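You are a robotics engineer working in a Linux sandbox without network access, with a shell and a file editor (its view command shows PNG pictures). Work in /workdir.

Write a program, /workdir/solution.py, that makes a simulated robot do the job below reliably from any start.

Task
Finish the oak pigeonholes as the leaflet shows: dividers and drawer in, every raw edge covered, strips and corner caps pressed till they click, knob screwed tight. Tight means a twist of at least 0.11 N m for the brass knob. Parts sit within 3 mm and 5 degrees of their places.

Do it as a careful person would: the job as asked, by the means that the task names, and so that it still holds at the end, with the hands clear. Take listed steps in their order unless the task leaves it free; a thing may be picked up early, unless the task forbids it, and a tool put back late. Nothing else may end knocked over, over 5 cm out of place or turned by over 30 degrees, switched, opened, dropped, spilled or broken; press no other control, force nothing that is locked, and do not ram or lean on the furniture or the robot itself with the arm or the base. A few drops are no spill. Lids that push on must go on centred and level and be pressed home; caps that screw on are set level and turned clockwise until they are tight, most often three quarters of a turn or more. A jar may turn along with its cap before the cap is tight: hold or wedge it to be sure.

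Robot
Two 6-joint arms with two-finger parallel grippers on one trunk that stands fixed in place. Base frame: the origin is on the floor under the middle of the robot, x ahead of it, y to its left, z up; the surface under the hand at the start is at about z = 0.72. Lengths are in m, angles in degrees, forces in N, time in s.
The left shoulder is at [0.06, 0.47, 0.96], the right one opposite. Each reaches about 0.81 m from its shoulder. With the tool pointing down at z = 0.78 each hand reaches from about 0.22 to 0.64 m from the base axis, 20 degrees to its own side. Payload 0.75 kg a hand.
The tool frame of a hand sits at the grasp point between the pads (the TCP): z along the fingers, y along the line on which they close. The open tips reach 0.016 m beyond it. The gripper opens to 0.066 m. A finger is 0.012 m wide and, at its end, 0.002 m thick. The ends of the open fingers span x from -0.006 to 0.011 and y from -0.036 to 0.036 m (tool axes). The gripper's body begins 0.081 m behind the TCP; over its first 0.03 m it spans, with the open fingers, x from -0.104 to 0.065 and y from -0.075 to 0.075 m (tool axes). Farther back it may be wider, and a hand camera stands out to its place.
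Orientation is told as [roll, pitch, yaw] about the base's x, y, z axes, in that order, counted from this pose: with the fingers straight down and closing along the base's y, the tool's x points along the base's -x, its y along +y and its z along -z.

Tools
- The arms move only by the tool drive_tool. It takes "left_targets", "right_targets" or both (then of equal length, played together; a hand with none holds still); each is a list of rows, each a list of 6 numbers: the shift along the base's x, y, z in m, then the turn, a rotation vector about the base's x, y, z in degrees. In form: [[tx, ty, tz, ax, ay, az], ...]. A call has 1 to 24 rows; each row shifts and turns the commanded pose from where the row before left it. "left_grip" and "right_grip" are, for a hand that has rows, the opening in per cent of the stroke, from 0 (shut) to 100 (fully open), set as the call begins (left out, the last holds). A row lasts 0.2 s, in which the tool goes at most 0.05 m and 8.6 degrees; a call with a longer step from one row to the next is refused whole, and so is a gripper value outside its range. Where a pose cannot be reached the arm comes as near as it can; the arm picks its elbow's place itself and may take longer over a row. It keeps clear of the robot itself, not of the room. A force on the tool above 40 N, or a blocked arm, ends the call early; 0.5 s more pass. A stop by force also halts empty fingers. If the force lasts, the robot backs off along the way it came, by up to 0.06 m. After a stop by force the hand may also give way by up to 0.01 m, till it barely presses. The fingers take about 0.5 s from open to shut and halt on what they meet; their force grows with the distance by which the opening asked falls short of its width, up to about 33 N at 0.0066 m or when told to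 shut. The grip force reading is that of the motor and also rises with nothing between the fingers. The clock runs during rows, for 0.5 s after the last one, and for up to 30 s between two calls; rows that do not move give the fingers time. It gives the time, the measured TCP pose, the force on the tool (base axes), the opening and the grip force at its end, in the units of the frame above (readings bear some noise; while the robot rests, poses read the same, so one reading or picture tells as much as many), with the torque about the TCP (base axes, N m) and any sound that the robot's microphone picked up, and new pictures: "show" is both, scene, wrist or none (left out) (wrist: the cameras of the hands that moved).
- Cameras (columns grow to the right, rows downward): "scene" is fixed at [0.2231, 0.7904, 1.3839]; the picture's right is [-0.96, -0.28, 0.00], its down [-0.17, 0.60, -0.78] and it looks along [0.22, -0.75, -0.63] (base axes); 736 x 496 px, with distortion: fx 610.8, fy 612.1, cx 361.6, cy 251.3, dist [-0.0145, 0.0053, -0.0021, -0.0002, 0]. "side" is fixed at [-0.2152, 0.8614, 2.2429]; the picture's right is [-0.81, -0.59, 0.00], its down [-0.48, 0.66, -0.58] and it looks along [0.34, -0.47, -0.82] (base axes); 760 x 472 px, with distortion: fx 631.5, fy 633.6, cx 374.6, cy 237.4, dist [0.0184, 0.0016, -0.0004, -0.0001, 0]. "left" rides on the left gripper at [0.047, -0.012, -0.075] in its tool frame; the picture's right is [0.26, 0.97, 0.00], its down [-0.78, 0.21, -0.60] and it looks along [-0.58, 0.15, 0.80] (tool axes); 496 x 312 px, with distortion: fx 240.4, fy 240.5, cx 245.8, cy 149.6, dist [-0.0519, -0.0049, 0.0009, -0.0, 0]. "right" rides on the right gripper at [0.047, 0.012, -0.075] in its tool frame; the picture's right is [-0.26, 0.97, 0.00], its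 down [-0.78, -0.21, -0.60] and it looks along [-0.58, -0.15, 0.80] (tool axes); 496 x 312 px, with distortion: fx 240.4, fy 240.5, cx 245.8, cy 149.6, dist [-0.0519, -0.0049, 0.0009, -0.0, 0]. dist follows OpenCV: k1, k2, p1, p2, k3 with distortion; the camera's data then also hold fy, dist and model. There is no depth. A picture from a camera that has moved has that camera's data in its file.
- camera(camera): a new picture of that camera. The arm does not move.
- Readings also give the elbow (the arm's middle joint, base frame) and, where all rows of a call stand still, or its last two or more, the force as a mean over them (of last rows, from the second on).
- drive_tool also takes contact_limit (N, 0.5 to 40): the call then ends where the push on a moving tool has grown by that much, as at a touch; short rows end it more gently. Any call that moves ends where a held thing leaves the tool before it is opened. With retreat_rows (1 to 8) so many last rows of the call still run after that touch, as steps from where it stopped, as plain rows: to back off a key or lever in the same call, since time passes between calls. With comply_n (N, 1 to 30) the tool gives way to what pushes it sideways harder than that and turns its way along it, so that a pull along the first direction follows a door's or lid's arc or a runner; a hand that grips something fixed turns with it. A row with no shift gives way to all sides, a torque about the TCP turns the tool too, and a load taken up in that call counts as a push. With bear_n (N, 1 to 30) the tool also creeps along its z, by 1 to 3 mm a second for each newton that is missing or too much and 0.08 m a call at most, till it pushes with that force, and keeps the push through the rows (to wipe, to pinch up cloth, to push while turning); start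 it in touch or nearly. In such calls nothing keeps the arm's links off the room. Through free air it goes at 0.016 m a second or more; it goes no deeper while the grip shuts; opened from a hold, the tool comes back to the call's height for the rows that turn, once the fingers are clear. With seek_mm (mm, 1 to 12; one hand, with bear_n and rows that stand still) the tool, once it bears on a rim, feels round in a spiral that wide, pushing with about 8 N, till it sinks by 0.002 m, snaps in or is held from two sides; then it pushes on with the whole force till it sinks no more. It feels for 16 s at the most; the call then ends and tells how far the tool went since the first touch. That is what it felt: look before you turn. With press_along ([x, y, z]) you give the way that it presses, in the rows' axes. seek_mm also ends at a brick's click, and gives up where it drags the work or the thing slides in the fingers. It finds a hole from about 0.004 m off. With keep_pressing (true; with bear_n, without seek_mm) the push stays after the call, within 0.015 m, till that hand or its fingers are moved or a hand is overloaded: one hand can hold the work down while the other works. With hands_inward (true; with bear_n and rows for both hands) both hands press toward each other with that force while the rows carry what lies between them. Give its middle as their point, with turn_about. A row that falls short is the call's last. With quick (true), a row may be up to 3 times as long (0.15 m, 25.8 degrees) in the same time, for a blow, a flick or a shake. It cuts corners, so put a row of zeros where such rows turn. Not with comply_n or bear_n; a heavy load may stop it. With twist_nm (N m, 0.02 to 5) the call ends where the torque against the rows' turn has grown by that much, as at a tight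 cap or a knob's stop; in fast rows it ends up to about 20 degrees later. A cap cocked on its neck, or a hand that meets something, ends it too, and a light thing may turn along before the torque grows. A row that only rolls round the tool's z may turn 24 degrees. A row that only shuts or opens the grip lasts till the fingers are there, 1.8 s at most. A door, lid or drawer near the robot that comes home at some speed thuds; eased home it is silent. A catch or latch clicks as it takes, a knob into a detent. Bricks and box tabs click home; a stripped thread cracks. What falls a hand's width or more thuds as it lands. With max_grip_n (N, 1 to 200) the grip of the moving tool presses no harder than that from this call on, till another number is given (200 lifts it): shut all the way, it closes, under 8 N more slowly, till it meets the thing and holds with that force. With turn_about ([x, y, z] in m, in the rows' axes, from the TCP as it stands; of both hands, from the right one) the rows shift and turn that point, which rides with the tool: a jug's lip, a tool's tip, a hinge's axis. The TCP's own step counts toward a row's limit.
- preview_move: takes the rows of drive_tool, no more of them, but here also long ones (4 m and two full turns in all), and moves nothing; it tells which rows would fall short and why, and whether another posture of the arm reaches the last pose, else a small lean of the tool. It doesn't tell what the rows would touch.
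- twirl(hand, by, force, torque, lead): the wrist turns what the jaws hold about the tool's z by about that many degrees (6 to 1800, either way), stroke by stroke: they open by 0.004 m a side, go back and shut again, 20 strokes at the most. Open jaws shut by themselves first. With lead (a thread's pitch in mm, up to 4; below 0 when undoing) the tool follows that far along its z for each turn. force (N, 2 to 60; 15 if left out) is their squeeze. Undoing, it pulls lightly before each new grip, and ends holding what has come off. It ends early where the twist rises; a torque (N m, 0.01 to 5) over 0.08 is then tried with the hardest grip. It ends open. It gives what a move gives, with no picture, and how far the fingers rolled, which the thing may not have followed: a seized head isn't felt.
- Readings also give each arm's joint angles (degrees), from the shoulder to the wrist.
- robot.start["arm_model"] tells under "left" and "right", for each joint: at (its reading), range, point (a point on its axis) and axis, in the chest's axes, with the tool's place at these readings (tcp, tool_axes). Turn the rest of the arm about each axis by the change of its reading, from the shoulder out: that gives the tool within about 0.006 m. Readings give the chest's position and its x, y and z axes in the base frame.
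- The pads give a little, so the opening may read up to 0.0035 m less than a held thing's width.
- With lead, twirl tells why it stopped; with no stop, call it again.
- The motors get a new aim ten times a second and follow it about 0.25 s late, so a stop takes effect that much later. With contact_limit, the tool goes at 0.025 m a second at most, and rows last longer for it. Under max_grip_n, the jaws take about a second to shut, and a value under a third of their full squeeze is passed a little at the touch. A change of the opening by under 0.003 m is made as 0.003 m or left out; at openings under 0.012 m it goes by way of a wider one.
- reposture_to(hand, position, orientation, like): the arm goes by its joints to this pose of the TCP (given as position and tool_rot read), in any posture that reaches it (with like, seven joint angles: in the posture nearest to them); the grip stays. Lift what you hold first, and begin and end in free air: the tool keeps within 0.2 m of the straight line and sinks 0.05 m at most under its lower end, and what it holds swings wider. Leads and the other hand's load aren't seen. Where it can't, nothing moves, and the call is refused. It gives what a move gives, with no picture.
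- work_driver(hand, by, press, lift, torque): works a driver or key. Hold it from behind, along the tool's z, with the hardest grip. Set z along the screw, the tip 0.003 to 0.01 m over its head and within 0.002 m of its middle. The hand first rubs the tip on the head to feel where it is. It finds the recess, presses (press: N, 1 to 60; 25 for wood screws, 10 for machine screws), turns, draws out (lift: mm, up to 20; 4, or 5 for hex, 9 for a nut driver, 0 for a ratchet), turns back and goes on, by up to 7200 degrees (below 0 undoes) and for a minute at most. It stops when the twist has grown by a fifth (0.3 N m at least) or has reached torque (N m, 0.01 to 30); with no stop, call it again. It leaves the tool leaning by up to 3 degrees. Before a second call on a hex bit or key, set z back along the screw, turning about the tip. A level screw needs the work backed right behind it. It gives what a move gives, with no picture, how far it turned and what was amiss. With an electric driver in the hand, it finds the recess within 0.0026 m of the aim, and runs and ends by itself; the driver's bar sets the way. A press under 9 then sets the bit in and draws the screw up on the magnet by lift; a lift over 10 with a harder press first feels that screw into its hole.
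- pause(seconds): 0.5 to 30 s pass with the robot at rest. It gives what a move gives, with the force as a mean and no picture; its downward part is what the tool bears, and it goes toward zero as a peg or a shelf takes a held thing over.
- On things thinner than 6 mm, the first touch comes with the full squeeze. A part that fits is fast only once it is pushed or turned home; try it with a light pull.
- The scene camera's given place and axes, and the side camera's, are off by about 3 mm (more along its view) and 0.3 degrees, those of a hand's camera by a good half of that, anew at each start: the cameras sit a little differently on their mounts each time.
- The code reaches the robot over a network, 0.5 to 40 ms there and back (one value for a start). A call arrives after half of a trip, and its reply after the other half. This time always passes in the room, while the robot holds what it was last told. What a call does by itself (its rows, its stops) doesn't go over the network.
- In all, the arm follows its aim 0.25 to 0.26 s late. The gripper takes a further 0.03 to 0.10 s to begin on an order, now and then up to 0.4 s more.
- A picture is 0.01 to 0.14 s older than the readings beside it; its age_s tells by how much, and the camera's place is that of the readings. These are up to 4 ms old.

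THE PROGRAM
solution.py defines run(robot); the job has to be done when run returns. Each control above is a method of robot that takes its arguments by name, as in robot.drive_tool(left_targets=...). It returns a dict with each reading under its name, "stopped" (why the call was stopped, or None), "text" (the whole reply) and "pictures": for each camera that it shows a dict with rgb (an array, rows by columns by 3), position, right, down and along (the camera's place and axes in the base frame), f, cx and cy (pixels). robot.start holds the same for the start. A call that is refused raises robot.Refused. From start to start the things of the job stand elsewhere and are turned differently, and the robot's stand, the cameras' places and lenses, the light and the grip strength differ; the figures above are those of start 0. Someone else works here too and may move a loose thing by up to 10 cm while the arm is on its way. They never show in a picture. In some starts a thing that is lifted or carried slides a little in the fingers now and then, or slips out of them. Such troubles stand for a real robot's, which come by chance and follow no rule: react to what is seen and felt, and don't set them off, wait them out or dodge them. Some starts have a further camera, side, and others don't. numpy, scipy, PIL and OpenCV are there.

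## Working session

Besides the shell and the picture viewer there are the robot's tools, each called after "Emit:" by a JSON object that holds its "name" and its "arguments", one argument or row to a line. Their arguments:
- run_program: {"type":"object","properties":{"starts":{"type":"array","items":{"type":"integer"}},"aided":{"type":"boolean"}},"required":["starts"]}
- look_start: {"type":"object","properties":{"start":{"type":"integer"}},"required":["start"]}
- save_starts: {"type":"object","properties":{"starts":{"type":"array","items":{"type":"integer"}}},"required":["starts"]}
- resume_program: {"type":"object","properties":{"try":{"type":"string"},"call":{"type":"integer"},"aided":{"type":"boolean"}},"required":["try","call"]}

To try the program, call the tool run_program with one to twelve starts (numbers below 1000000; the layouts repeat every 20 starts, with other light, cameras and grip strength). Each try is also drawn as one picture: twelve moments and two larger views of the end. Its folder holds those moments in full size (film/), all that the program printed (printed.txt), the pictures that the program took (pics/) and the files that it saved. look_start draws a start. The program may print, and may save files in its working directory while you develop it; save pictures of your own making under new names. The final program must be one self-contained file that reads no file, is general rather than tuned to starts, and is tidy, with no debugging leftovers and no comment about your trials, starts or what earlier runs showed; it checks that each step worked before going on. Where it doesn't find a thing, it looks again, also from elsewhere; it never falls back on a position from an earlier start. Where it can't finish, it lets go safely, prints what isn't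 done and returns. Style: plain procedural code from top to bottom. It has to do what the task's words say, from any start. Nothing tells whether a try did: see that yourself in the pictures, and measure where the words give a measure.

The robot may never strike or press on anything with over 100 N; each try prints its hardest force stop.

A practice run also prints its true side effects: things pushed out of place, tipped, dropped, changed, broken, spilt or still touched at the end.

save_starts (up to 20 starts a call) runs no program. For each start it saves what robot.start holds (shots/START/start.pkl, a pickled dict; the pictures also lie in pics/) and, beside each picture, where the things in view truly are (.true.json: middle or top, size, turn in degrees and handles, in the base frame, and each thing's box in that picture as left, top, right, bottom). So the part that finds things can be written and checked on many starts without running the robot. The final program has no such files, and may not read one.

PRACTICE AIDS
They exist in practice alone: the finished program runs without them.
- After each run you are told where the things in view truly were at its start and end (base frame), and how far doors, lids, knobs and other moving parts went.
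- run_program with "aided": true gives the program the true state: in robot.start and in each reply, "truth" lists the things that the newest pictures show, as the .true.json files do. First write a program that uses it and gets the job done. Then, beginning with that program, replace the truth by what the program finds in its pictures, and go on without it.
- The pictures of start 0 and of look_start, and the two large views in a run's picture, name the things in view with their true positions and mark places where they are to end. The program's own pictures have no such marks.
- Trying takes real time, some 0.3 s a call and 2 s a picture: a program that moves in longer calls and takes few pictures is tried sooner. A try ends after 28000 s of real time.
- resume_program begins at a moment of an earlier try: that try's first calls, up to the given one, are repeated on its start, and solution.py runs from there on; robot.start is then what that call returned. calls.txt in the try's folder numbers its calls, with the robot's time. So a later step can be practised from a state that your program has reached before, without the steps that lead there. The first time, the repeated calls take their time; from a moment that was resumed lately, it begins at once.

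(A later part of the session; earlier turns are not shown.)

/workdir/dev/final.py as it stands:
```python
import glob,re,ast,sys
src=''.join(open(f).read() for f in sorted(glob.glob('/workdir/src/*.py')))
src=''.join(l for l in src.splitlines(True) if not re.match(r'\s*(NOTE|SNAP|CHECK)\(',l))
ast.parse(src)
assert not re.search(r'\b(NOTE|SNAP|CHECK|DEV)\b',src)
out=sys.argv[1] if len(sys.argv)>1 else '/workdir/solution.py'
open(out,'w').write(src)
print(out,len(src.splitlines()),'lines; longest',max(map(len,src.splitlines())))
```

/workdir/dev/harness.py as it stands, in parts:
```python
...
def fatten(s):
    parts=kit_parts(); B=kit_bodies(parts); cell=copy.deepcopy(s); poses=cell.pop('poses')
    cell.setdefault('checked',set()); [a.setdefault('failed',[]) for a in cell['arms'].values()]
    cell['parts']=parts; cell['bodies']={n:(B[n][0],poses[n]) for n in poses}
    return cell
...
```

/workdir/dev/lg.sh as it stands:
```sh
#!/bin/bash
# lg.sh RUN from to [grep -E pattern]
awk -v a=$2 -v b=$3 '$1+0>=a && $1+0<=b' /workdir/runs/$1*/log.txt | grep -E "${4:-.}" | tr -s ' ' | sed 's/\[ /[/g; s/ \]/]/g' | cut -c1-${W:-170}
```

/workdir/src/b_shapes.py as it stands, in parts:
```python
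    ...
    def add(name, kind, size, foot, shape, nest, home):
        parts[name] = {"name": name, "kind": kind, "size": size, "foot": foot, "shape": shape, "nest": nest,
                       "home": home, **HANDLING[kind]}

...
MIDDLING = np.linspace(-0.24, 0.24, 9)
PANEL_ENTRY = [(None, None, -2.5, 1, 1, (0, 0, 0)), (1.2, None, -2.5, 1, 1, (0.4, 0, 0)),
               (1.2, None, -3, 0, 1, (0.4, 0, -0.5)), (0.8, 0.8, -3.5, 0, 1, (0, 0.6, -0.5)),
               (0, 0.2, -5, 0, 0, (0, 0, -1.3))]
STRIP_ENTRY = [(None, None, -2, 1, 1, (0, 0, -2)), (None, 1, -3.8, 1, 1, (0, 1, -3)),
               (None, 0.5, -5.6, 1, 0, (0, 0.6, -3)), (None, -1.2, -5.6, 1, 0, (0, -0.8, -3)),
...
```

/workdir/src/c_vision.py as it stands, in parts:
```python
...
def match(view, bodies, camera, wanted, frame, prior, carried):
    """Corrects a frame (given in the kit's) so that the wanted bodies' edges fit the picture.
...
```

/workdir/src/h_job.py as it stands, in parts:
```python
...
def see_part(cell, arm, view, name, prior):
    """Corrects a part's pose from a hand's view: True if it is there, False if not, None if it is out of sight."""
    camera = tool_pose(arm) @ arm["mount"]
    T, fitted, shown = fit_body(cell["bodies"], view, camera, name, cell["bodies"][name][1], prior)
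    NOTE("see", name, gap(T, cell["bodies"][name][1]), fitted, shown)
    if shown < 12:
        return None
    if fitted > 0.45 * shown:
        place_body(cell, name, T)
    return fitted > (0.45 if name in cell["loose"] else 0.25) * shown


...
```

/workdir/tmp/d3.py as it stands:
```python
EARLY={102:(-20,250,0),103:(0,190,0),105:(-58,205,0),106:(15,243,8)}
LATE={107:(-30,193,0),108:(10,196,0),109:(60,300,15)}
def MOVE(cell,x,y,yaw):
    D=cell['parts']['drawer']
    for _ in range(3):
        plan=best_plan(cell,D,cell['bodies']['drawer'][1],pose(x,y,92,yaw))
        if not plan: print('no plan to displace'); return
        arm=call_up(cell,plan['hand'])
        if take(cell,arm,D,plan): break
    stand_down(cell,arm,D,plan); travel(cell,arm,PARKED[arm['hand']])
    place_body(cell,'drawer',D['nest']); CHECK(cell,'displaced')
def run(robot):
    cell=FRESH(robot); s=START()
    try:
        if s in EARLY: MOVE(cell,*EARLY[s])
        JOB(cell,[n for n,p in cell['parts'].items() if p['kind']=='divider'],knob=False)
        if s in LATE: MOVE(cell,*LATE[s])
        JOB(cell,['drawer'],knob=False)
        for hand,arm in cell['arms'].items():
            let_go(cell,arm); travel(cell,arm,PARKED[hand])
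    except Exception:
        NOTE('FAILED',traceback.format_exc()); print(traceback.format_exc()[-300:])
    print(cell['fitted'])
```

```bash
cd /workdir; for r in runs/04[135]_*; do echo -n "$(basename $r | sed 's/_start/:/') "; for n in "left upright" "right upright" "middle divider" "right divider" "left divider" drawer; do echo -n "$(grep -c "level $n" $r/log.txt) "; done; echo -n " | "; done | fold -w 168; echo; W=190 dev/lg.sh 045_start69 326 350
```

```text
041:78 2 1 2 1 1 1  | 041:79 1 1 1 2 2 0  | 041:80 1 1 1 1 1 1  | 041:81 1 1 1 1 1 1  | 041:82 1 1 1 1 1 1  | 041:83 1 1 3 1 1 1  | 041:84 1 1 1 2 1 2  | 041:85 1 1 1 1
 1 1  | 041:86 1 1 1 1 1 0  | 041:87 1 1 1 2 1 1  | 041:88 1 3 1 1 2 1  | 041:89 1 1 1 1 1 1  | 043:102 1 1 1 1 2 1  | 043:103 1 1 1 1 1 1  | 043:104 1 1 1 1 1 1  | 043
:105 1 1 1 2 1 1  | 043:106 1 1 1 1 4 1  | 043:107 1 2 2 1 1 1  | 043:108 1 5 1 2 1 1  | 043:109 1 1 3 1 1 1  | 043:110 1 1 1 1 1 1  | 043:111 1 1 2 1 1 1  | 043:112 1 
1 1 1 2 1  | 043:113 1 2 1 1 1 1  | 045:100 1 1 3 1 1 1  | 045:102 0 0 0 0 0 0  | 045:103 1 4 1 2 1 1  | 045:105 0 0 0 0 0 0  | 045:106 1 1 3 1 1 1  | 045:107 1 3 2 1 1
 1  | 045:108 1 3 2 1 1 1  | 045:109 1 1 2 1 1 1  | 045:125 1 1 1 1 1 1  | 045:28 1 1 1 4 1 1  | 045:29 1 1 1 1 7 1  | 045:69 1 1 2 1 11 1  | 
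326 move left [-1.4 -0.62 -1.42 -0.1 -0.08 -0.09]
327 move left [3.91 2.22 -0.69 0.15 0.24 0.45]
328 hand left [0.54 0.44 0.61 0.09 -0.13 0.05] 455 477 
328 held [-0.36 0.11 0.15 -0.06 -0.16 0.25] 98 133 | far [-0.49 0.17 0.29 -0.12 -0.25 0.28] 95 131 
329 move left [-1.21 -1.74 -0.23 -0.32 -0.13 -0.09]
330 hand left [0.25 -0.15 -0.13 -0.02 -0.01 0.01] 446 453 
330 held [-0.48 0.16 0.23 -0.11 -0.16 0.25] 101 136 | far [-0.61 0.24 0.39 -0.19 -0.27 0.27] 100 134 
331 move left [-0.63 1.03 0.82 0.17 0.18 -0.2]
332 guide [-2.5 -3. -2.5 1. 1.] [-3.55 -26.45 -1.72 20.17 -4.9 0.79] [0.6, -0.9, 1.3]
333 guide [1.2 -3. -2.5 1. 1.] [-7.04 -25.84 -1.57 19.9 -4.85 1.] [4.5, -5.7, -1.8]
334 guide [1.2 -3. -3. 0. 1.] [-0.05 -26.64 -5.01 20.16 0.12 -0.18] [-3.4, 4.1, 0.1]
335 guide [0.8 0.8 -3.5 0. 1.] [-0.4 -29.79 -4.7 20.34 -0.15 0.12] [7.2, -5.2, -1.2]
336 guide [0. 0.2 -5. 0. 0.] [2.29 -1.42 -1.35 0.18 -0.41 -0.11] [-6.4, 3.5, 1.3]
336 level left divider 1.05
337 guide [0. 0. 15.] [-1.33 0.9 15.36 0.15 -0.02 0.17] [0.9, -0.8, -3.5]
338 move left [-0.15 -1.42 1.35 -0.09 -0.19 -0.07]
339 hand left [0.32 0.02 -0.06 0.01 0. -0.01] 442 455 
339 held [-0.42 0.13 0.26 0.15 0.21 0.13] 100 135 | far [-0.54 0.22 0.45 0.06 0.15 0.14] 102 136 
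340 move left [-0.24 0.05 -0.38 0.24 0.01 0.04]
341 guide [-3.7 -3.6 -2.5 1. 1.] [-3.21 -25.7 -1.79 20.06 -5. 0.87] [0.6, -1.7, 1.7]
342 guide [1.2 -3.6 -2.5 1. 1.] [-7.41 -26.57 -1.59 20.34 -4.96 0.55] [1.4, -4.2, -2.6]
343 guide [1.2 -3.6 -3. 0. 1.] [-0.43 -27.1 -7.23 19.87 -0.39 -0.19] [-3.5, 3.3, 0.2]
344 guide [0.8 0.8 -3.5 0. 1.] [-0.45 -28.74 -5.97 20.25 -0.28 -0.] [8.3, -5.8, -1.6]
345 guide [0. 0.2 -5. 0. 0.] [-0.34 -1.06 -8.11 0.21 -0.23 0.05] [-6.1, 3.1, -1.8]
345 level left divider 7.94
346 guide [-0. -0.38 -11.5 0. 0. -0.03] [0.02 -0.44 -14.66 -0.19 0.05 -0.04] [-2.0, 1.1, 1.1]
347 hand left [-0.41 -0.32 0.15 -0.05 0.04 0.] 440 484 
347 held [-0.53 0.12 0.41 -0.23 -0.09 0.48] 122 137 | far [-0.66 0.18 0.59 -0.27 -0.19 0.52] 122 136 
347 entered left divider 14.89
348 guide [0.22 -0.33 -20.89 0. 0. 0.13] [0.1 -0.54 -22.12 -0.1 -0.21 -0.05] [-5.0, 3.1, 0.9]
349 guide [0.31 -0.51 -27.97 0. 0. 0.09] [0.07 -0.03 -27.12 -0. -0.2 0.18] [-0.6, -0.8, 2.4]
350 guide [0.34 -0.27 -51.98 0. 0. -0.05] [-0.05 0.04 -51.66 0.1 -0.18 0.03] [0.5, -1.4, 2.2]
```

```bash
cd /workdir; cat > tmp/d5.py <<'EOF'
import re,glob,sys,numpy as np
np.set_printoptions(precision=1,suppress=True,linewidth=200)
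def nums(s): return np.array([float(x) for x in re.findall(r'-?\d+\.?\d*(?:e-?\d+)?',s)])
for f in sorted(sum((glob.glob(f'/workdir/runs/{r}_*/log.txt') for r in sys.argv[1:]),[])):
    L=open(f).read().split('\n'); out=[]
    for i,l in enumerate(L):
        m=re.match(r'(\d+) level (.*(?:upright|divider|drawer)) (\S+)$',l)
        if not m: continue
        g=[x for x in L[max(i-12,0):i] if ' guide ' in x][-5:]
        g=[nums(re.findall(r'\[([^\]]*)\]',x)[1]) for x in g]
        h0=[x for x in L[:i] if ' held ' in x][-1]; h1=[x for x in L[i:] if ' held ' in x][:1]
        if not h1: continue
        h1=h1[0]; a=nums(re.findall(r'\[([^\]]*)\]',h0)[0]); b=nums(re.findall(r'\[([^\]]*)\]',h1)[1])
        if 'SLID' in h0: a=a*0
        sx=np.sign(g[1][4]); sy=-np.sign(g[1][3])
        out.append((m[2],float(m[3]),f"{f.split('/')[-2][0:3]}:{f.split('/')[-2][9:]:3s} {m[2]:15s} {float(m[3]):5.1f} pivot {b[4]-a[4]:5.1f} x {np.array([sx*x[0] for x in g])} y {np.array([sy*x[1] for x in g])} z {np.array([x[2] for x in g])}"))
    for n,d,s in out: print(s)
EOF
python3 tmp/d5.py 043 045 > tmp/a.txt; awk '$4<3.5 || ($2=="drawer" && $3<3.5)' tmp/a.txt | grep -v "045:69 " | sort -k2,3 -s | head -70; echo; awk '$4>=3.5' tmp/a.txt | grep "left divider" | head -12
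```

```text
045:29  left divider      3.1 pivot   1.4 x [ 4.2  7.5  2.5  0.5 -1.8] y [26.1 26.1 24.9 30.2  0.7] z [-2.9 -0.9 -3.8 -4.2 -3.5]
045:29  left divider      1.5 pivot   1.6 x [ 4.   7.   1.9  1.5 -0.9] y [25.4 25.5 25.6 30.   2. ] z [-1.8 -1.1 -4.  -4.2 -1.7]
045:29  left divider      2.6 pivot   0.9 x [ 5.4  7.   2.2  1.3 -1.5] y [27.1 27.9 26.4 28.6  1. ] z [-2.1 -1.  -3.6 -3.8 -3.1]
045:29  left divider      1.7 pivot   1.5 x [ 3.   9.3  4.2  0.  -1.3] y [26.6 25.7 24.2 29.8  1.4] z [-0.6 -0.8 -4.2 -4.5 -1.8]
045:29  left divider      3.0 pivot   3.1 x [ 5.6 10.   4.3  0.5 -1.9] y [25.1 24.  22.9 30.3  2.7] z [-1.8 -3.1 -6.  -6.  -3.1]
045:29  left divider      2.2 pivot   3.1 x [ 2.6 10.3  4.3  1.  -1.1] y [24.3 24.1 23.1 29.9  2.3] z [-0.7 -1.7 -4.8 -4.9 -2.5]
045:28  right divider     1.6 pivot   1.7 x [ 4.9  7.2  2.7  2.9 -0.6] y [26.9 26.9 26.2 29.2  1.3] z [-1.4 -0.3 -3.6 -3.5 -1.7]
045:28  right divider     2.5 pivot   3.0 x [ 5.   6.7  2.6  3.4 -0.5] y [25.2 26.9 25.1 28.4  1.4] z [-3.5 -1.2 -3.9 -4.  -2.8]
043:102 left divider      1.9 pivot   2.0 x [ 5.1  7.5  3.   1.5 -1. ] y [25.1 26.  24.9 28.4  1.1] z [-1.  -0.6 -4.4 -4.2 -2.1]
043:106 left divider      2.0 pivot   2.5 x [ 4.2  8.4  4.1  0.2 -1.5] y [27.6 25.4 25.  30.7  2.6] z [-3.1 -0.7 -4.3 -4.6 -2.2]
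043:106 left divider      2.2 pivot   2.6 x [ 3.7  6.8  2.5  1.3 -1.9] y [26.5 26.  25.7 29.2  1.8] z [-4.6 -1.  -3.9 -3.9 -2.3]
043:106 left divider      2.8 pivot   3.7 x [ 4.4  6.2  2.1 -0.1 -2.5] y [27.6 27.6 26.5 30.7  2.4] z [-2.8 -1.7 -5.  -5.1 -3.2]
043:112 left divider      3.4 pivot   1.9 x [ 2.8  7.   2.2  1.6 -2.7] y [27.4 27.1 25.3 27.2  1.4] z [-2.1 -1.1 -3.8 -4.3 -3.5]
043:107 middle divider    1.7 pivot   0.6 x [3.8 8.3 3.1 1.3 0.9] y [25.6 25.1 24.  31.1  1.1] z [-1.2 -1.1 -3.6 -4.1 -1.7]
043:109 middle divider    2.0 pivot   2.5 x [ 4.7  8.2  3.4  0.8 -1.1] y [26.4 26.  24.9 30.2  0.7] z [-1.3 -0.9 -4.2 -4.2 -2.1]
043:109 middle divider    2.0 pivot   2.3 x [ 4.4  7.6  1.7  0.7 -1.3] y [25.7 26.4 26.5 28.9  0.2] z [-3.7 -1.1 -4.3 -4.4 -2.2]
043:111 middle divider    0.2 pivot   0.3 x [ 4.4  8.   2.2  1.5 -2.9] y [26.8 27.  25.  30.3  3.3] z [-0.8 -1.4 -3.8 -4.5 -0.6]
045:100 middle divider    1.6 pivot   1.1 x [4.1 8.  3.6 0.3 0.2] y [26.6 26.3 25.7 31.5  2.5] z [-2.3 -1.4 -4.5 -4.2 -1.7]
045:100 middle divider    1.1 pivot   1.0 x [3.6 8.3 3.4 1.2 0.2] y [26.2 25.5 25.  30.2  2.4] z [-3.1 -1.2 -4.3 -4.2 -1.3]
045:106 middle divider    0.6 pivot  -0.1 x [ 4.6  8.   2.2  0.2 -1.7] y [26.6 27.  25.1 31.1  2.5] z [-2.1 -1.7 -4.3 -4.3 -1.1]
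045:106 middle divider    3.0 pivot   1.5 x [3.6 8.8 3.1 0.8 0.4] y [25.9 26.  23.9 30.   2. ] z [-1.7 -1.1 -4.4 -5.1 -3.1]
045:107 middle divider    1.4 pivot   0.8 x [ 4.8  7.5  1.9  0.8 -0.3] y [26.  26.5 25.6 31.4  2.5] z [-3.6 -1.7 -4.1 -4.2 -1.5]
045:108 middle divider    2.3 pivot   1.1 x [5.1 8.1 1.9 1.1 0.7] y [25.  24.4 24.1 28.9  1. ] z [-3.1 -2.  -4.2 -4.2 -2.5]
045:109 middle divider    1.1 pivot   1.1 x [4.8 8.9 3.3 0.9 0.1] y [27.1 26.4 25.2 30.5  2.1] z [-1.4 -1.  -4.5 -4.  -1.3]
043:105 right divider     2.3 pivot   2.3 x [ 6.2  7.8  2.2  1.4 -0.5] y [26.5 28.2 27.8 32.2  3. ] z [-1.3 -1.1 -4.3 -3.9 -2.3]
043:108 right divider     0.3 pivot   0.0 x [ 4.3  8.5  4.3 -0.2 -3.1] y [26.  24.9 24.7 31.1  2.3] z [ 0.  -0.6 -4.1 -4.  -0.6]
045:103 right divider     1.6 pivot   0.7 x [4.4 7.1 2.  1.2 0.6] y [25.9 25.7 25.6 28.6  0.5] z [-2.2 -1.3 -4.2 -4.1 -1.7]

043:102 left divider      6.9 pivot  -0.3 x [ 3.7  5.9 -0.1 -0.5 -1.2] y [25.6 26.1 26.8 29.2  1.1] z [-3.1 -2.6 -4.9 -5.5 -7.2]
043:103 left divider      8.6 pivot   0.2 x [ 4.8  5.8  1.2 -1.  -1.4] y [27.1 25.6 24.8 29.4  0.7] z [-3.9 -2.1 -4.3 -4.9 -8.6]
043:104 left divider      8.9 pivot  -0.7 x [ 5.2  6.5 -0.1 -0.1 -0.1] y [25.6 26.7 27.5 28.6  1.2] z [-3.6 -3.  -7.1 -6.8 -9.1]
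043:105 left divider      8.8 pivot  -0.9 x [ 4.5  5.8 -0.3 -0.6 -0.6] y [26.1 25.5 25.  29.1  0.8] z [-3.  -3.1 -5.3 -7.5 -9. ]
043:106 left divider      6.6 pivot   1.0 x [ 3.6  6.9  1.7  1.3 -1.8] y [27.6 27.8 26.9 30.   1.5] z [-3.9 -1.3 -4.2 -4.4 -6.7]
043:107 left divider      7.9 pivot  -0.6 x [ 3.9  6.1 -0.3 -0.1  0.1] y [26.5 26.9 27.9 28.7  1.5] z [-3.3 -3.1 -7.7 -7.6 -8. ]
043:108 left divider      8.1 pivot  -0.8 x [ 4.2  5.9 -0.5 -0.5 -0.9] y [25.9 27.2 26.6 29.1  1.4] z [-2.3 -2.8 -6.5 -6.  -8.3]
043:109 left divider      5.1 pivot   0.2 x [ 4.5 10.6  4.7 -0.3 -0.7] y [25.9 25.3 24.  30.3  1.4] z [-1.9 -0.6 -4.2 -4.6 -5.3]
043:110 left divider      7.6 pivot  -0.6 x [ 4.6  6.2  0.2 -0.1 -0. ] y [27.1 27.3 26.8 28.4  1. ] z [-3.1 -2.4 -6.2 -7.7 -7.6]
043:111 left divider      7.3 pivot   0.1 x [ 5.   6.7  2.9  1.3 -1.3] y [24.7 26.5 23.6 26.7  0.7] z [-2.4 -1.4 -3.6 -3.5 -7.4]
043:112 left divider      8.1 pivot  -1.1 x [ 3.8  5.7 -0.4  0.1 -0.3] y [25.8 26.3 27.1 28.6  1. ] z [-3.7 -3.  -7.5 -7.7 -8.2]
043:113 left divider      8.1 pivot  -0.7 x [ 4.9  6.2  0.7 -0.6 -0.9] y [26.8 27.4 25.9 29.4  0.7] z [-4.3 -2.6 -4.2 -7.2 -8.4]
```

```bash
cd /workdir; cp -r src old/src_ctx15; grep -n '"checked"' src/*.py dev/harness.py; python3 - <<'EOF'
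import re,numpy as np
rows=[]
for l in open('/workdir/tmp/a.txt'):
    m=re.match(r'(\S+)\s+(.*?)\s+(-?[\d.]+) pivot\s+(\S+) x \[(.*?)\] y \[(.*?)\] z \[(.*?)\]',l)
    rows.append((m[2],float(m[3]),float(m[4]),*[np.array(m[i].split(),float) for i in (5,6,7)]))
np.set_printoptions(precision=1,suppress=True,linewidth=200)
for n in sorted({r[0] for r in rows}):
    for ok in (1,0):
        R=[r for r in rows if r[0]==n and (r[1]>=3.5)==ok]
        if R: print(f'{n:15s}',ok,len(R),'x',np.mean([r[3] for r in R],0),'y',np.mean([r[4] for r in R],0),'z',np.mean([r[5] for r in R],0),'sd z',np.std([r[5] for r in R],0))
EOF
grep -E "upright" tmp/a.txt | awk '$4<3.5'
```

```text
src/h_job.py:218:    for other in [name] + sorted(cell["loose"] - cell["checked"] - {name}):
src/h_job.py:225:            cell["checked"].add(other)
src/h_job.py:242:    cell["checked"].clear()
src/h_job.py:804:            "parts": parts, "bodies": kit_bodies(parts), "fitted": [], "loose": {"drawer"}, "checked": set(),
dev/harness.py:46:            "fitted": [], "loose": {"drawer"}, "checked": set(), "arms": {hand: new_arm(robot.start, hand) for hand in PARKED}}
drawer          1 22 x [ 5.7 10.4  2.6 -0.1  0.8] y [ 6.5  5.4  5.8 12.2  0.8] z [ 3.2  2.9 -1.8 -2.4 -8.1] sd z [1.  0.9 1.7 0.8 0.8]
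left divider    1 22 x [ 4.2  6.6  0.8 -0.  -0.6] y [26.3 26.6 26.4 29.1  1.2] z [-2.9 -2.3 -5.6 -6.  -7.7] sd z [0.8 0.9 1.4 1.4 1.1]
left divider    0 21 x [ 4.   8.1  2.8  0.8 -1.8] y [26.3 25.8 25.  29.6  1.8] z [-2.2 -1.3 -4.4 -4.6 -2.5] sd z [0.9 0.6 0.6 0.6 0.6]
left upright    1 22 x [0.4 4.  1.4 1.3 0.8] y [26.3 26.  27.  28.8  1.1] z [-1.4 -2.1 -6.4 -6.4 -8.2] sd z [0.9 0.6 0.7 0.7 1. ]
middle divider  1 22 x [4.5 7.6 1.2 0.6 0.2] y [25.9 25.9 26.  29.1  1.3] z [-3.  -2.6 -5.9 -6.5 -8.5] sd z [1.  0.8 1.2 1.2 0.9]
middle divider  0 12 x [ 4.3  8.2  2.7  0.8 -0.4] y [26.3 25.9 24.9 30.4  1.8] z [-2.2 -1.3 -4.2 -4.3 -1.7] sd z [0.9 0.3 0.3 0.3 0.6]
right divider   1 23 x [ 4.3  6.8  0.7  0.2 -0.4] y [26.2 26.5 26.8 29.   0.9] z [-2.5 -2.2 -5.8 -5.9 -7. ] sd z [0.9 0.9 1.4 1.2 1.2]
right divider   0 5 x [ 5.   7.5  2.8  1.7 -0.8] y [26.1 26.5 25.9 29.9  1.7] z [-1.7 -0.9 -4.  -3.9 -1.8] sd z [1.2 0.4 0.2 0.2 0.7]
right upright   1 35 x [0.6 4.6 2.6 1.  0.2] y [26.2 25.9 26.2 29.8  1.9] z [-1.2 -1.9 -5.7 -6.2 -7.2] sd z [0.6 0.9 1.2 0.9 1.4]
```

```bash
cd /workdir; grep -E "right upright" tmp/a.txt; W=170 dev/lg.sh 045_start103 0 200 'guide|level|entered|held|PLAN' | awk '/PLAN right upright/,0' | sed -n 1,50p
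```

```text
043:102 right upright     8.5 pivot  -0.3 x [0.9 4.3 1.4 1.3 0.8] y [26.6 26.8 26.9 28.6  1. ] z [-2.3 -2.5 -6.2 -7.2 -9. ]
043:103 right upright     8.2 pivot  -0.5 x [1.3 3.9 1.2 1.3 1. ] y [25.9 25.6 27.  29.4  1.8] z [-1.2 -3.1 -7.4 -7.7 -8.7]
043:104 right upright     8.5 pivot  -0.6 x [0.5 3.9 1.4 1.3 0.9] y [26.2 26.2 27.8 28.4  1.8] z [-1.1 -2.6 -7.  -6.7 -9.1]
043:105 right upright     6.7 pivot  -0.9 x [1.1 4.1 1.6 1.7 1.2] y [26.  26.2 26.7 30.8  2.2] z [-1.7 -3.1 -6.  -5.9 -7.5]
043:106 right upright     6.8 pivot  -0.3 x [1.1 4.4 1.3 1.2 0.1] y [25.2 25.6 26.7 27.3  0.4] z [-1.6 -3.2 -7.  -7.5 -7.8]
043:107 right upright     4.8 pivot   6.2 x [ 1.3  5.   3.5  0.8 -0.7] y [26.8 26.3 26.8 31.1  3.1] z [-0.5 -1.  -4.8 -5.2 -5.7]
043:107 right upright     6.4 pivot   0.5 x [ 0.4  6.5  4.7 -0.3  0.3] y [24.9 23.9 23.4 30.7  1.9] z [-1.3 -1.2 -5.  -5.8 -6.9]
043:108 right upright     5.0 pivot   5.7 x [ 1.8  5.5  3.7 -0.5 -1.4] y [26.2 25.  24.9 31.5  3.5] z [-2.5 -1.1 -5.1 -5.8 -5.7]
043:108 right upright     6.2 pivot   3.2 x [ 0.   4.7  3.9  0.2 -2. ] y [25.2 25.3 24.9 30.8  2.8] z [-1.5 -1.8 -6.7 -7.3 -6.8]
043:108 right upright     5.4 pivot   5.4 x [ 0.9  4.4  3.1  0.8 -1.6] y [27.7 27.4 26.2 29.7  2.6] z [-1.1 -1.4 -4.2 -5.3 -6. ]
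043:108 right upright     5.8 pivot   7.5 x [-0.6  3.8  4.2  0.5 -1. ] y [26.4 25.9 25.  30.6  2. ] z [-1.1 -2.1 -5.3 -6.  -6.5]
043:108 right upright     8.5 pivot  -0.1 x [1.  4.  1.5 1.1 0.1] y [25.5 24.4 24.9 29.3  1.7] z [-1.3 -2.  -6.  -6.5 -9.2]
043:109 right upright     8.0 pivot  -0.5 x [1.  4.2 1.9 1.6 1. ] y [25.9 28.1 28.3 29.6  1.8] z [-2.  -3.2 -5.8 -6.5 -8.8]
043:110 right upright     6.7 pivot  -0.2 x [0.6 4.2 1.9 1.6 0.8] y [25.9 26.9 28.3 29.6  1.7] z [-0.7 -2.  -5.9 -5.4 -7.7]
043:111 right upright     9.4 pivot  -0.2 x [-0.4  3.9  1.1  0.8  0.5] y [25.5 25.8 27.7 28.3  0.9] z [-2.  -3.1 -7.8 -8.3 -9.9]
043:112 right upright     6.2 pivot   0.2 x [0.9 4.6 1.9 1.2 0.2] y [26.1 25.8 25.7 29.3  0.8] z [-1.2 -1.9 -5.1 -5.8 -7.1]
043:113 right upright     5.2 pivot   7.2 x [ 1.8  5.1  3.5  1.3 -0.2] y [25.6 26.9 24.7 30.4  2. ] z [-0.6 -0.7 -4.4 -4.8 -5.4]
043:113 right upright     7.9 pivot  -0.5 x [-0.3  4.   1.   0.7  0.9] y [24.4 24.9 26.4 28.8  1.2] z [-1.5 -2.9 -7.  -7.3 -8.3]
045:100 right upright     7.4 pivot  -0.5 x [0.4 4.4 1.4 1.5 1.1] y [25.5 26.5 26.7 30.   1.8] z [-0.7 -1.2 -4.8 -5.3 -8.1]
045:103 right upright     4.9 pivot   6.4 x [0.3 5.2 6.2 2.1 0.8] y [26.5 26.6 24.1 29.1  0.6] z [-0.  -0.1 -3.3 -4.1 -5. ]
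045:103 right upright     5.4 pivot   5.5 x [0.4 6.4 5.  1.3 0.4] y [25.2 24.6 25.2 31.6  2.1] z [-0.7 -2.5 -6.  -5.7 -6.2]
045:103 right upright     4.8 pivot   3.8 x [ 2.5  4.7  3.   0.2 -0.2] y [26.8 26.8 26.1 31.4  2.2] z [ 0.2 -0.8 -3.8 -4.8 -5. ]
045:103 right upright     6.1 pivot  -0.7 x [-1.7  4.3  1.5  1.6  1. ] y [27.3 27.1 28.4 28.9  1. ] z [-0.7 -1.8 -5.9 -5.8 -6.7]
045:106 right upright     6.9 pivot  -0.5 x [0.3 4.1 2.1 1.6 1. ] y [26.3 24.6 24.3 29.3  1.2] z [-0.5 -2.2 -3.7 -6.2 -7.5]
045:107 right upright     6.0 pivot   6.1 x [0.7 4.2 2.9 1.  0.8] y [26.5 25.6 26.2 30.9  2.6] z [-1.  -1.2 -4.3 -5.8 -6.5]
045:107 right upright     6.6 pivot   8.0 x [-0.4  4.5  2.8 -0.1  1.3] y [26.7 24.8 25.2 31.4  2.7] z [-2.6 -2.2 -6.2 -6.3 -7.4]
045:107 right upright     7.1 pivot  -0.1 x [0.9 4.4 0.4 0.5 0.2] y [28.7 27.1 28.4 29.6  2.6] z [-0.3 -0.7 -6.  -6.3 -8.4]
045:108 right upright     5.2 pivot   3.5 x [ 1.6  5.1  4.3  1.7 -1.6] y [25.6 25.4 23.9 29.5  2.7] z [-1.1 -1.  -4.5 -5.4 -5.6]
045:108 right upright     4.7 pivot   5.6 x [-0.7  5.5  5.4  0.6 -1.8] y [26.5 25.4 24.  31.   4.3] z [-1.1 -1.8 -5.7 -5.9 -4.8]
045:108 right upright     4.8 pivot   3.1 x [ 1.5  4.5  4.   0.9 -2.5] y [27.  26.5 26.  31.5  3. ] z [-1.4 -0.8 -5.4 -5.9 -5.2]
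045:109 right upright     8.3 pivot  -0.4 x [0.4 4.4 1.8 1.1 1.1] y [26.4 26.8 27.1 28.3  1.2] z [-1.1 -2.9 -7.1 -7.  -8.8]
045:125 right upright     6.5 pivot   0.0 x [0.  4.8 1.1 1.  0.9] y [25.9 26.3 27.9 28.3  1.1] z [-1.5 -2.  -7.3 -7.8 -7.1]
045:28  right upright     7.0 pivot  -0.1 x [1.7 4.9 2.2 1.4 1.3] y [26.  24.8 25.4 29.5  0.8] z [-1.8 -1.  -4.1 -6.1 -7.4]
045:29  right upright     9.0 pivot  -0.6 x [0.6 4.7 1.7 1.8 1.4] y [25.9 25.9 27.  28.2  0.9] z [-0.7 -2.9 -6.8 -7.4 -9.5]
045:69  right upright     8.2 pivot  -0.1 x [0.4 4.6 1.9 1.2 0.9] y [26.9 26.1 27.7 29.1  1.3] z [-0.9 -2.9 -7.3 -6.7 -8.3]
70 PLAN right upright left 3.4 [0. 0. -35.48] [0.09 0. -1.] ('left', False)
80 held [-0.39 0.05 0.13 0.38 -0.6 -0.03] 214 258 | far [-0.48 0.07 0.21 0.38 -0.68 -0.] 215 260 
82 held [-0.35 0.06 0.13 0.35 -0.55 -0.03] 232 265 | far [-0.39 0.07 0.19 0.36 -0.59 -0.02] 233 266 
86 PLAN right upright right 0.31 [-0. 0. -34.96] [-0.17 0. -0.98] ('right', True)
92 PLAN BACK left 1.4 13 63 [0. 0. -1.]
103 held [-0.17 0.08 -0.5 0.4 1.6 0.46] 127 141 | far [-0.15 0.06 -0.6 0.52 1.8 0.43] 125 141 
105 held [-0.4 -0.06 0.31 0.11 0.06 0.1] 87 87 | far [-0.45 -0.08 0.45 0.14 -0.13 0.05] 76 76 
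109 PLAN right upright right 0.3 [-0. 0. -34.96] [-0.17 0. -0.98] ('right', True)
121 held [-0.05 -0.02 0.54 -0.33 -0.4 0.03] 176 248 | far [-0.16 -0.04 0.72 -0.35 -0.47 0.02] 177 248 
123 held [0.02 -0.01 0.54 -0.35 -0.39 0.03] 173 244 | far [-0.09 -0.02 0.73 -0.37 -0.46 0.02] 176 245 
125 guide [-2.5 -3. -2.5 1. 1.] [0.26 26.54 -0. -20.02 2.13 0.56] [0.0, 0.3, -0.3]
126 guide [1.2 -3. -2.5 1. 1.] [5.2 26.58 -0.07 -20.02 2. 0.73] [6.8, 5.6, -3.0]
127 guide [1.2 -3. -3. 0. 1.] [6.2 24.11 -3.34 -20.15 -0.15 0.73] [-4.2, -3.6, -0.2]
128 guide [0.8 0.8 -3.5 0. 1.] [2.14 29.12 -4.06 -20.17 -0.28 0.3] [4.5, 5.2, -0.8]
129 guide [0. 0.2 -5. 0. 0.] [0.82 0.56 -4.97 0.17 -0.07 0.6] [-4.6, -6.6, -0.4]
129 level right upright 4.86
130 guide [-0.46 -0.41 -10.86 0. 0. -0.25] [1.36 0.7 -11.62 0.21 -0.36 -0.01] [-4.0, -6.1, 1.5]
131 held [-0.42 0.11 -0.26 -0.12 4.1 -0.56] 178 245 | far [0.4 -0.11 0.62 -0.1 6.02 -0.05] 189 237 
131 entered right upright 2.53
132 guide [0. 0. 15.] [1.7 -2.03 13.5 0.19 -0.56 0.43] [4.8, 4.3, -2.6]
134 held [-0.37 0.12 -0.26 -0.15 4.27 -0.47] 160 245 | far [0.5 -0.03 0.7 -0.24 6.14 -0.02] 179 236 
136 guide [-3.7 -3.6 -2.5 1. 1.] [0.37 25.18 -0.73 -19.96 2.17 0.66] [-1.3, 0.4, 0.2]
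137 guide [1.2 -3.6 -2.5 1. 1.] [6.44 24.56 -2.5 -20.26 1.8 0.57] [4.7, 5.5, -3.0]
138 guide [1.2 -3.6 -3. 0. 1.] [4.96 25.16 -5.95 -20.07 -0.28 -0.04] [-5.7, -3.2, -1.0]
139 guide [0.8 0.8 -3.5 0. 1.] [1.27 31.64 -5.68 -19.79 -0.09 -0.08] [4.5, 5.1, -2.2]
140 guide [0. 0.2 -5. 0. 0.] [0.37 2.08 -6.17 -0.15 -0.46 -0.2] [-3.7, -6.8, -0.6]
140 level right upright 5.38
141 guide [-0.52 -0.93 -11.38 0. 0. 0.1] [-1.05 1.19 -9.29 -0.16 -0.16 -0.02] [1.1, -1.0, 3.4]
142 guide [0.55 0.26 -11.5 0. 0. 0.06] [0.11 2.14 -10.12 -0.52 0.15 -0.33] [6.2, 5.0, -2.0]
143 held [-0.17 0.05 -0.1 -0.63 1.12 -0.9] 58 258 | far [0.15 -0.03 -0.03 0.12 9.75 -0.56] 167 232 SLID
143 entered right upright 0.93
144 guide [0. 0. 15.] [1.07 -0.43 15.15 -0.22 -0.14 -0.03] [5.6, 7.4, -1.9]
146 held [0.64 -0.04 0.61 -0.15 0.88 0.35] 168 236 | far [0.65 -0.05 0.72 -0.16 0.94 0.37] 167 237 
148 guide [-1.7 -2.2 -2.5 1. 1.] [2.49 26.83 0.16 -19.83 1.94 0.44] [0.2, -1.1, 1.2]
149 guide [1.2 -2.2 -2.5 1. 1.] [4.65 26.82 -0.76 -20.1 1.9 0.33] [5.4, 4.8, -2.0]
150 guide [1.2 -2.2 -3. 0. 1.] [3.02 26.1 -3.83 -20.2 -0.08 0.2] [-5.4, -3.7, 0.7]
151 guide [0.8 0.8 -3.5 0. 1.] [0.18 31.45 -4.75 -20.14 -0.28 -0.47] [4.3, 7.0, -2.4]
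152 guide [0. 0.2 -5. 0. 0.] [-0.25 2.22 -4.95 0.03 -0.09 -0.45] [-3.8, -5.6, -1.7]
152 level right upright 4.8
153 guide [0.06 -1. -10.8 0. 0. 0.23] [-1.94 0.48 -9.15 -0.25 0.02 -0.25] [0.4, -2.1, 1.8]
154 guide [1.4 0.64 -11.5 0. 0. 0.24] [-1.68 1.39 -9.56 -0.16 0.33 -0.21] [6.9, 8.1, -3.9]
155 guide [1.8 1.75 -11.5 0. 0. 0.22] [-1.17 1.87 -8.17 -0.35 0.43 -0.13] [7.8, 8.8, -4.0]
156 guide [1.8 2.2 -11.5 0. 0. 0.18] [-1.07 2.33 -10.48 -0.53 0.53 -0.07] [5.1, 4.8, 1.6]
157 held [0.24 0.03 0.11 -0.07 3.78 0.43] 159 231 | far [0.95 -0.08 0.56 -0.14 4.67 0.79] 167 227 
157 entered right upright 5.62
158 guide [0. 0. 15.] [0.7 -0.53 14.54 -0. -0.5 -0.05] [0.8, 0.8, -5.4]
160 held [0.59 0. 0.65 -0.55 2.3 1.34] 161 235 | far [0.62 -0.01 0.74 -0.57 2.37 1.36] 161 234 
162 guide [-4. -2.2 -2.5 1. 1.] [-1.72 27.31 -0.68 -20.16 2.14 0.46] [0.4, 1.3, 1.1]
163 guide [1.2 -2.2 -2.5 1. 1.] [4.29 27.08 -1.81 -20.02 2.27 0.4] [5.6, 5.3, -3.9]
164 guide [1.2 -2.2 -3. 0. 1.] [1.5 28.42 -5.86 -20.24 -0.05 -0.14] [-3.3, -2.0, -0.9]
```

```bash
cd /workdir; python3 - <<'EOF'
import re
p='src/b_shapes.py'; s=open(p).read()
old=s[s.index('PANEL_ENTRY = '):s.index('STRIP_ENTRY = ')]
new='''PANEL_ENTRY = [(None, None, -4, 1, 1, (0, 0, -0.4)), (1.2, None, -4, 1, 1, (0.4, 0, -0.4)),
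               (1.2, None, -4, 0, 1, (0.4, 0, -0.5)), (0.8, 0.8, -4, 0, 1, (0, 0.6, -0.5)),
               (0, 0.2, -5, 0, 0, (0, 0, -1.3))]
'''
open(p,'w').write(s.replace(old,new))
p='src/h_job.py'; s=open(p).read()
def rep(a,b):
    global s
    assert s.count(a)==1,a
    s=s.replace(a,b)
rep('''    return fitted > (0.45 if name in cell["loose"] else 0.25) * shown
''','''    # Shadows can spoil a close view, so less is asked of it each time that a search has found the part.
    return fitted > (0.45 if name in cell["loose"] else 0.25) * 0.5 ** cell["searched"].count(name) * shown
''')
rep('''sorted(cell["loose"] - cell["checked"] - {name})''','''sorted(cell["loose"] - {name, *cell["searched"]})''')
rep('''cell["checked"].add(other)''','''cell["searched"].append(other)''')
rep('''cell["checked"].clear()''','''cell["searched"].clear()''')
rep('''"checked": set(),''','''"searched": [],''')
open(p,'w').write(s)
p='dev/harness.py'; s=open(p).read()
s=s.replace('"checked": set()','"searched": []').replace("cell.setdefault('checked',set())","cell.setdefault('searched',[])")
open(p,'w').write(s)
p='tmp/d3.py'; s=open(p).read()
s=s.replace('range(3)','range(5)')
open(p,'w').write(s)
EOF
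python3 dev/final.py tmp/final.py; python3 dev/mk.py tmp/d3.py
```

```text
tmp/final.py 2221 lines; longest 120
```

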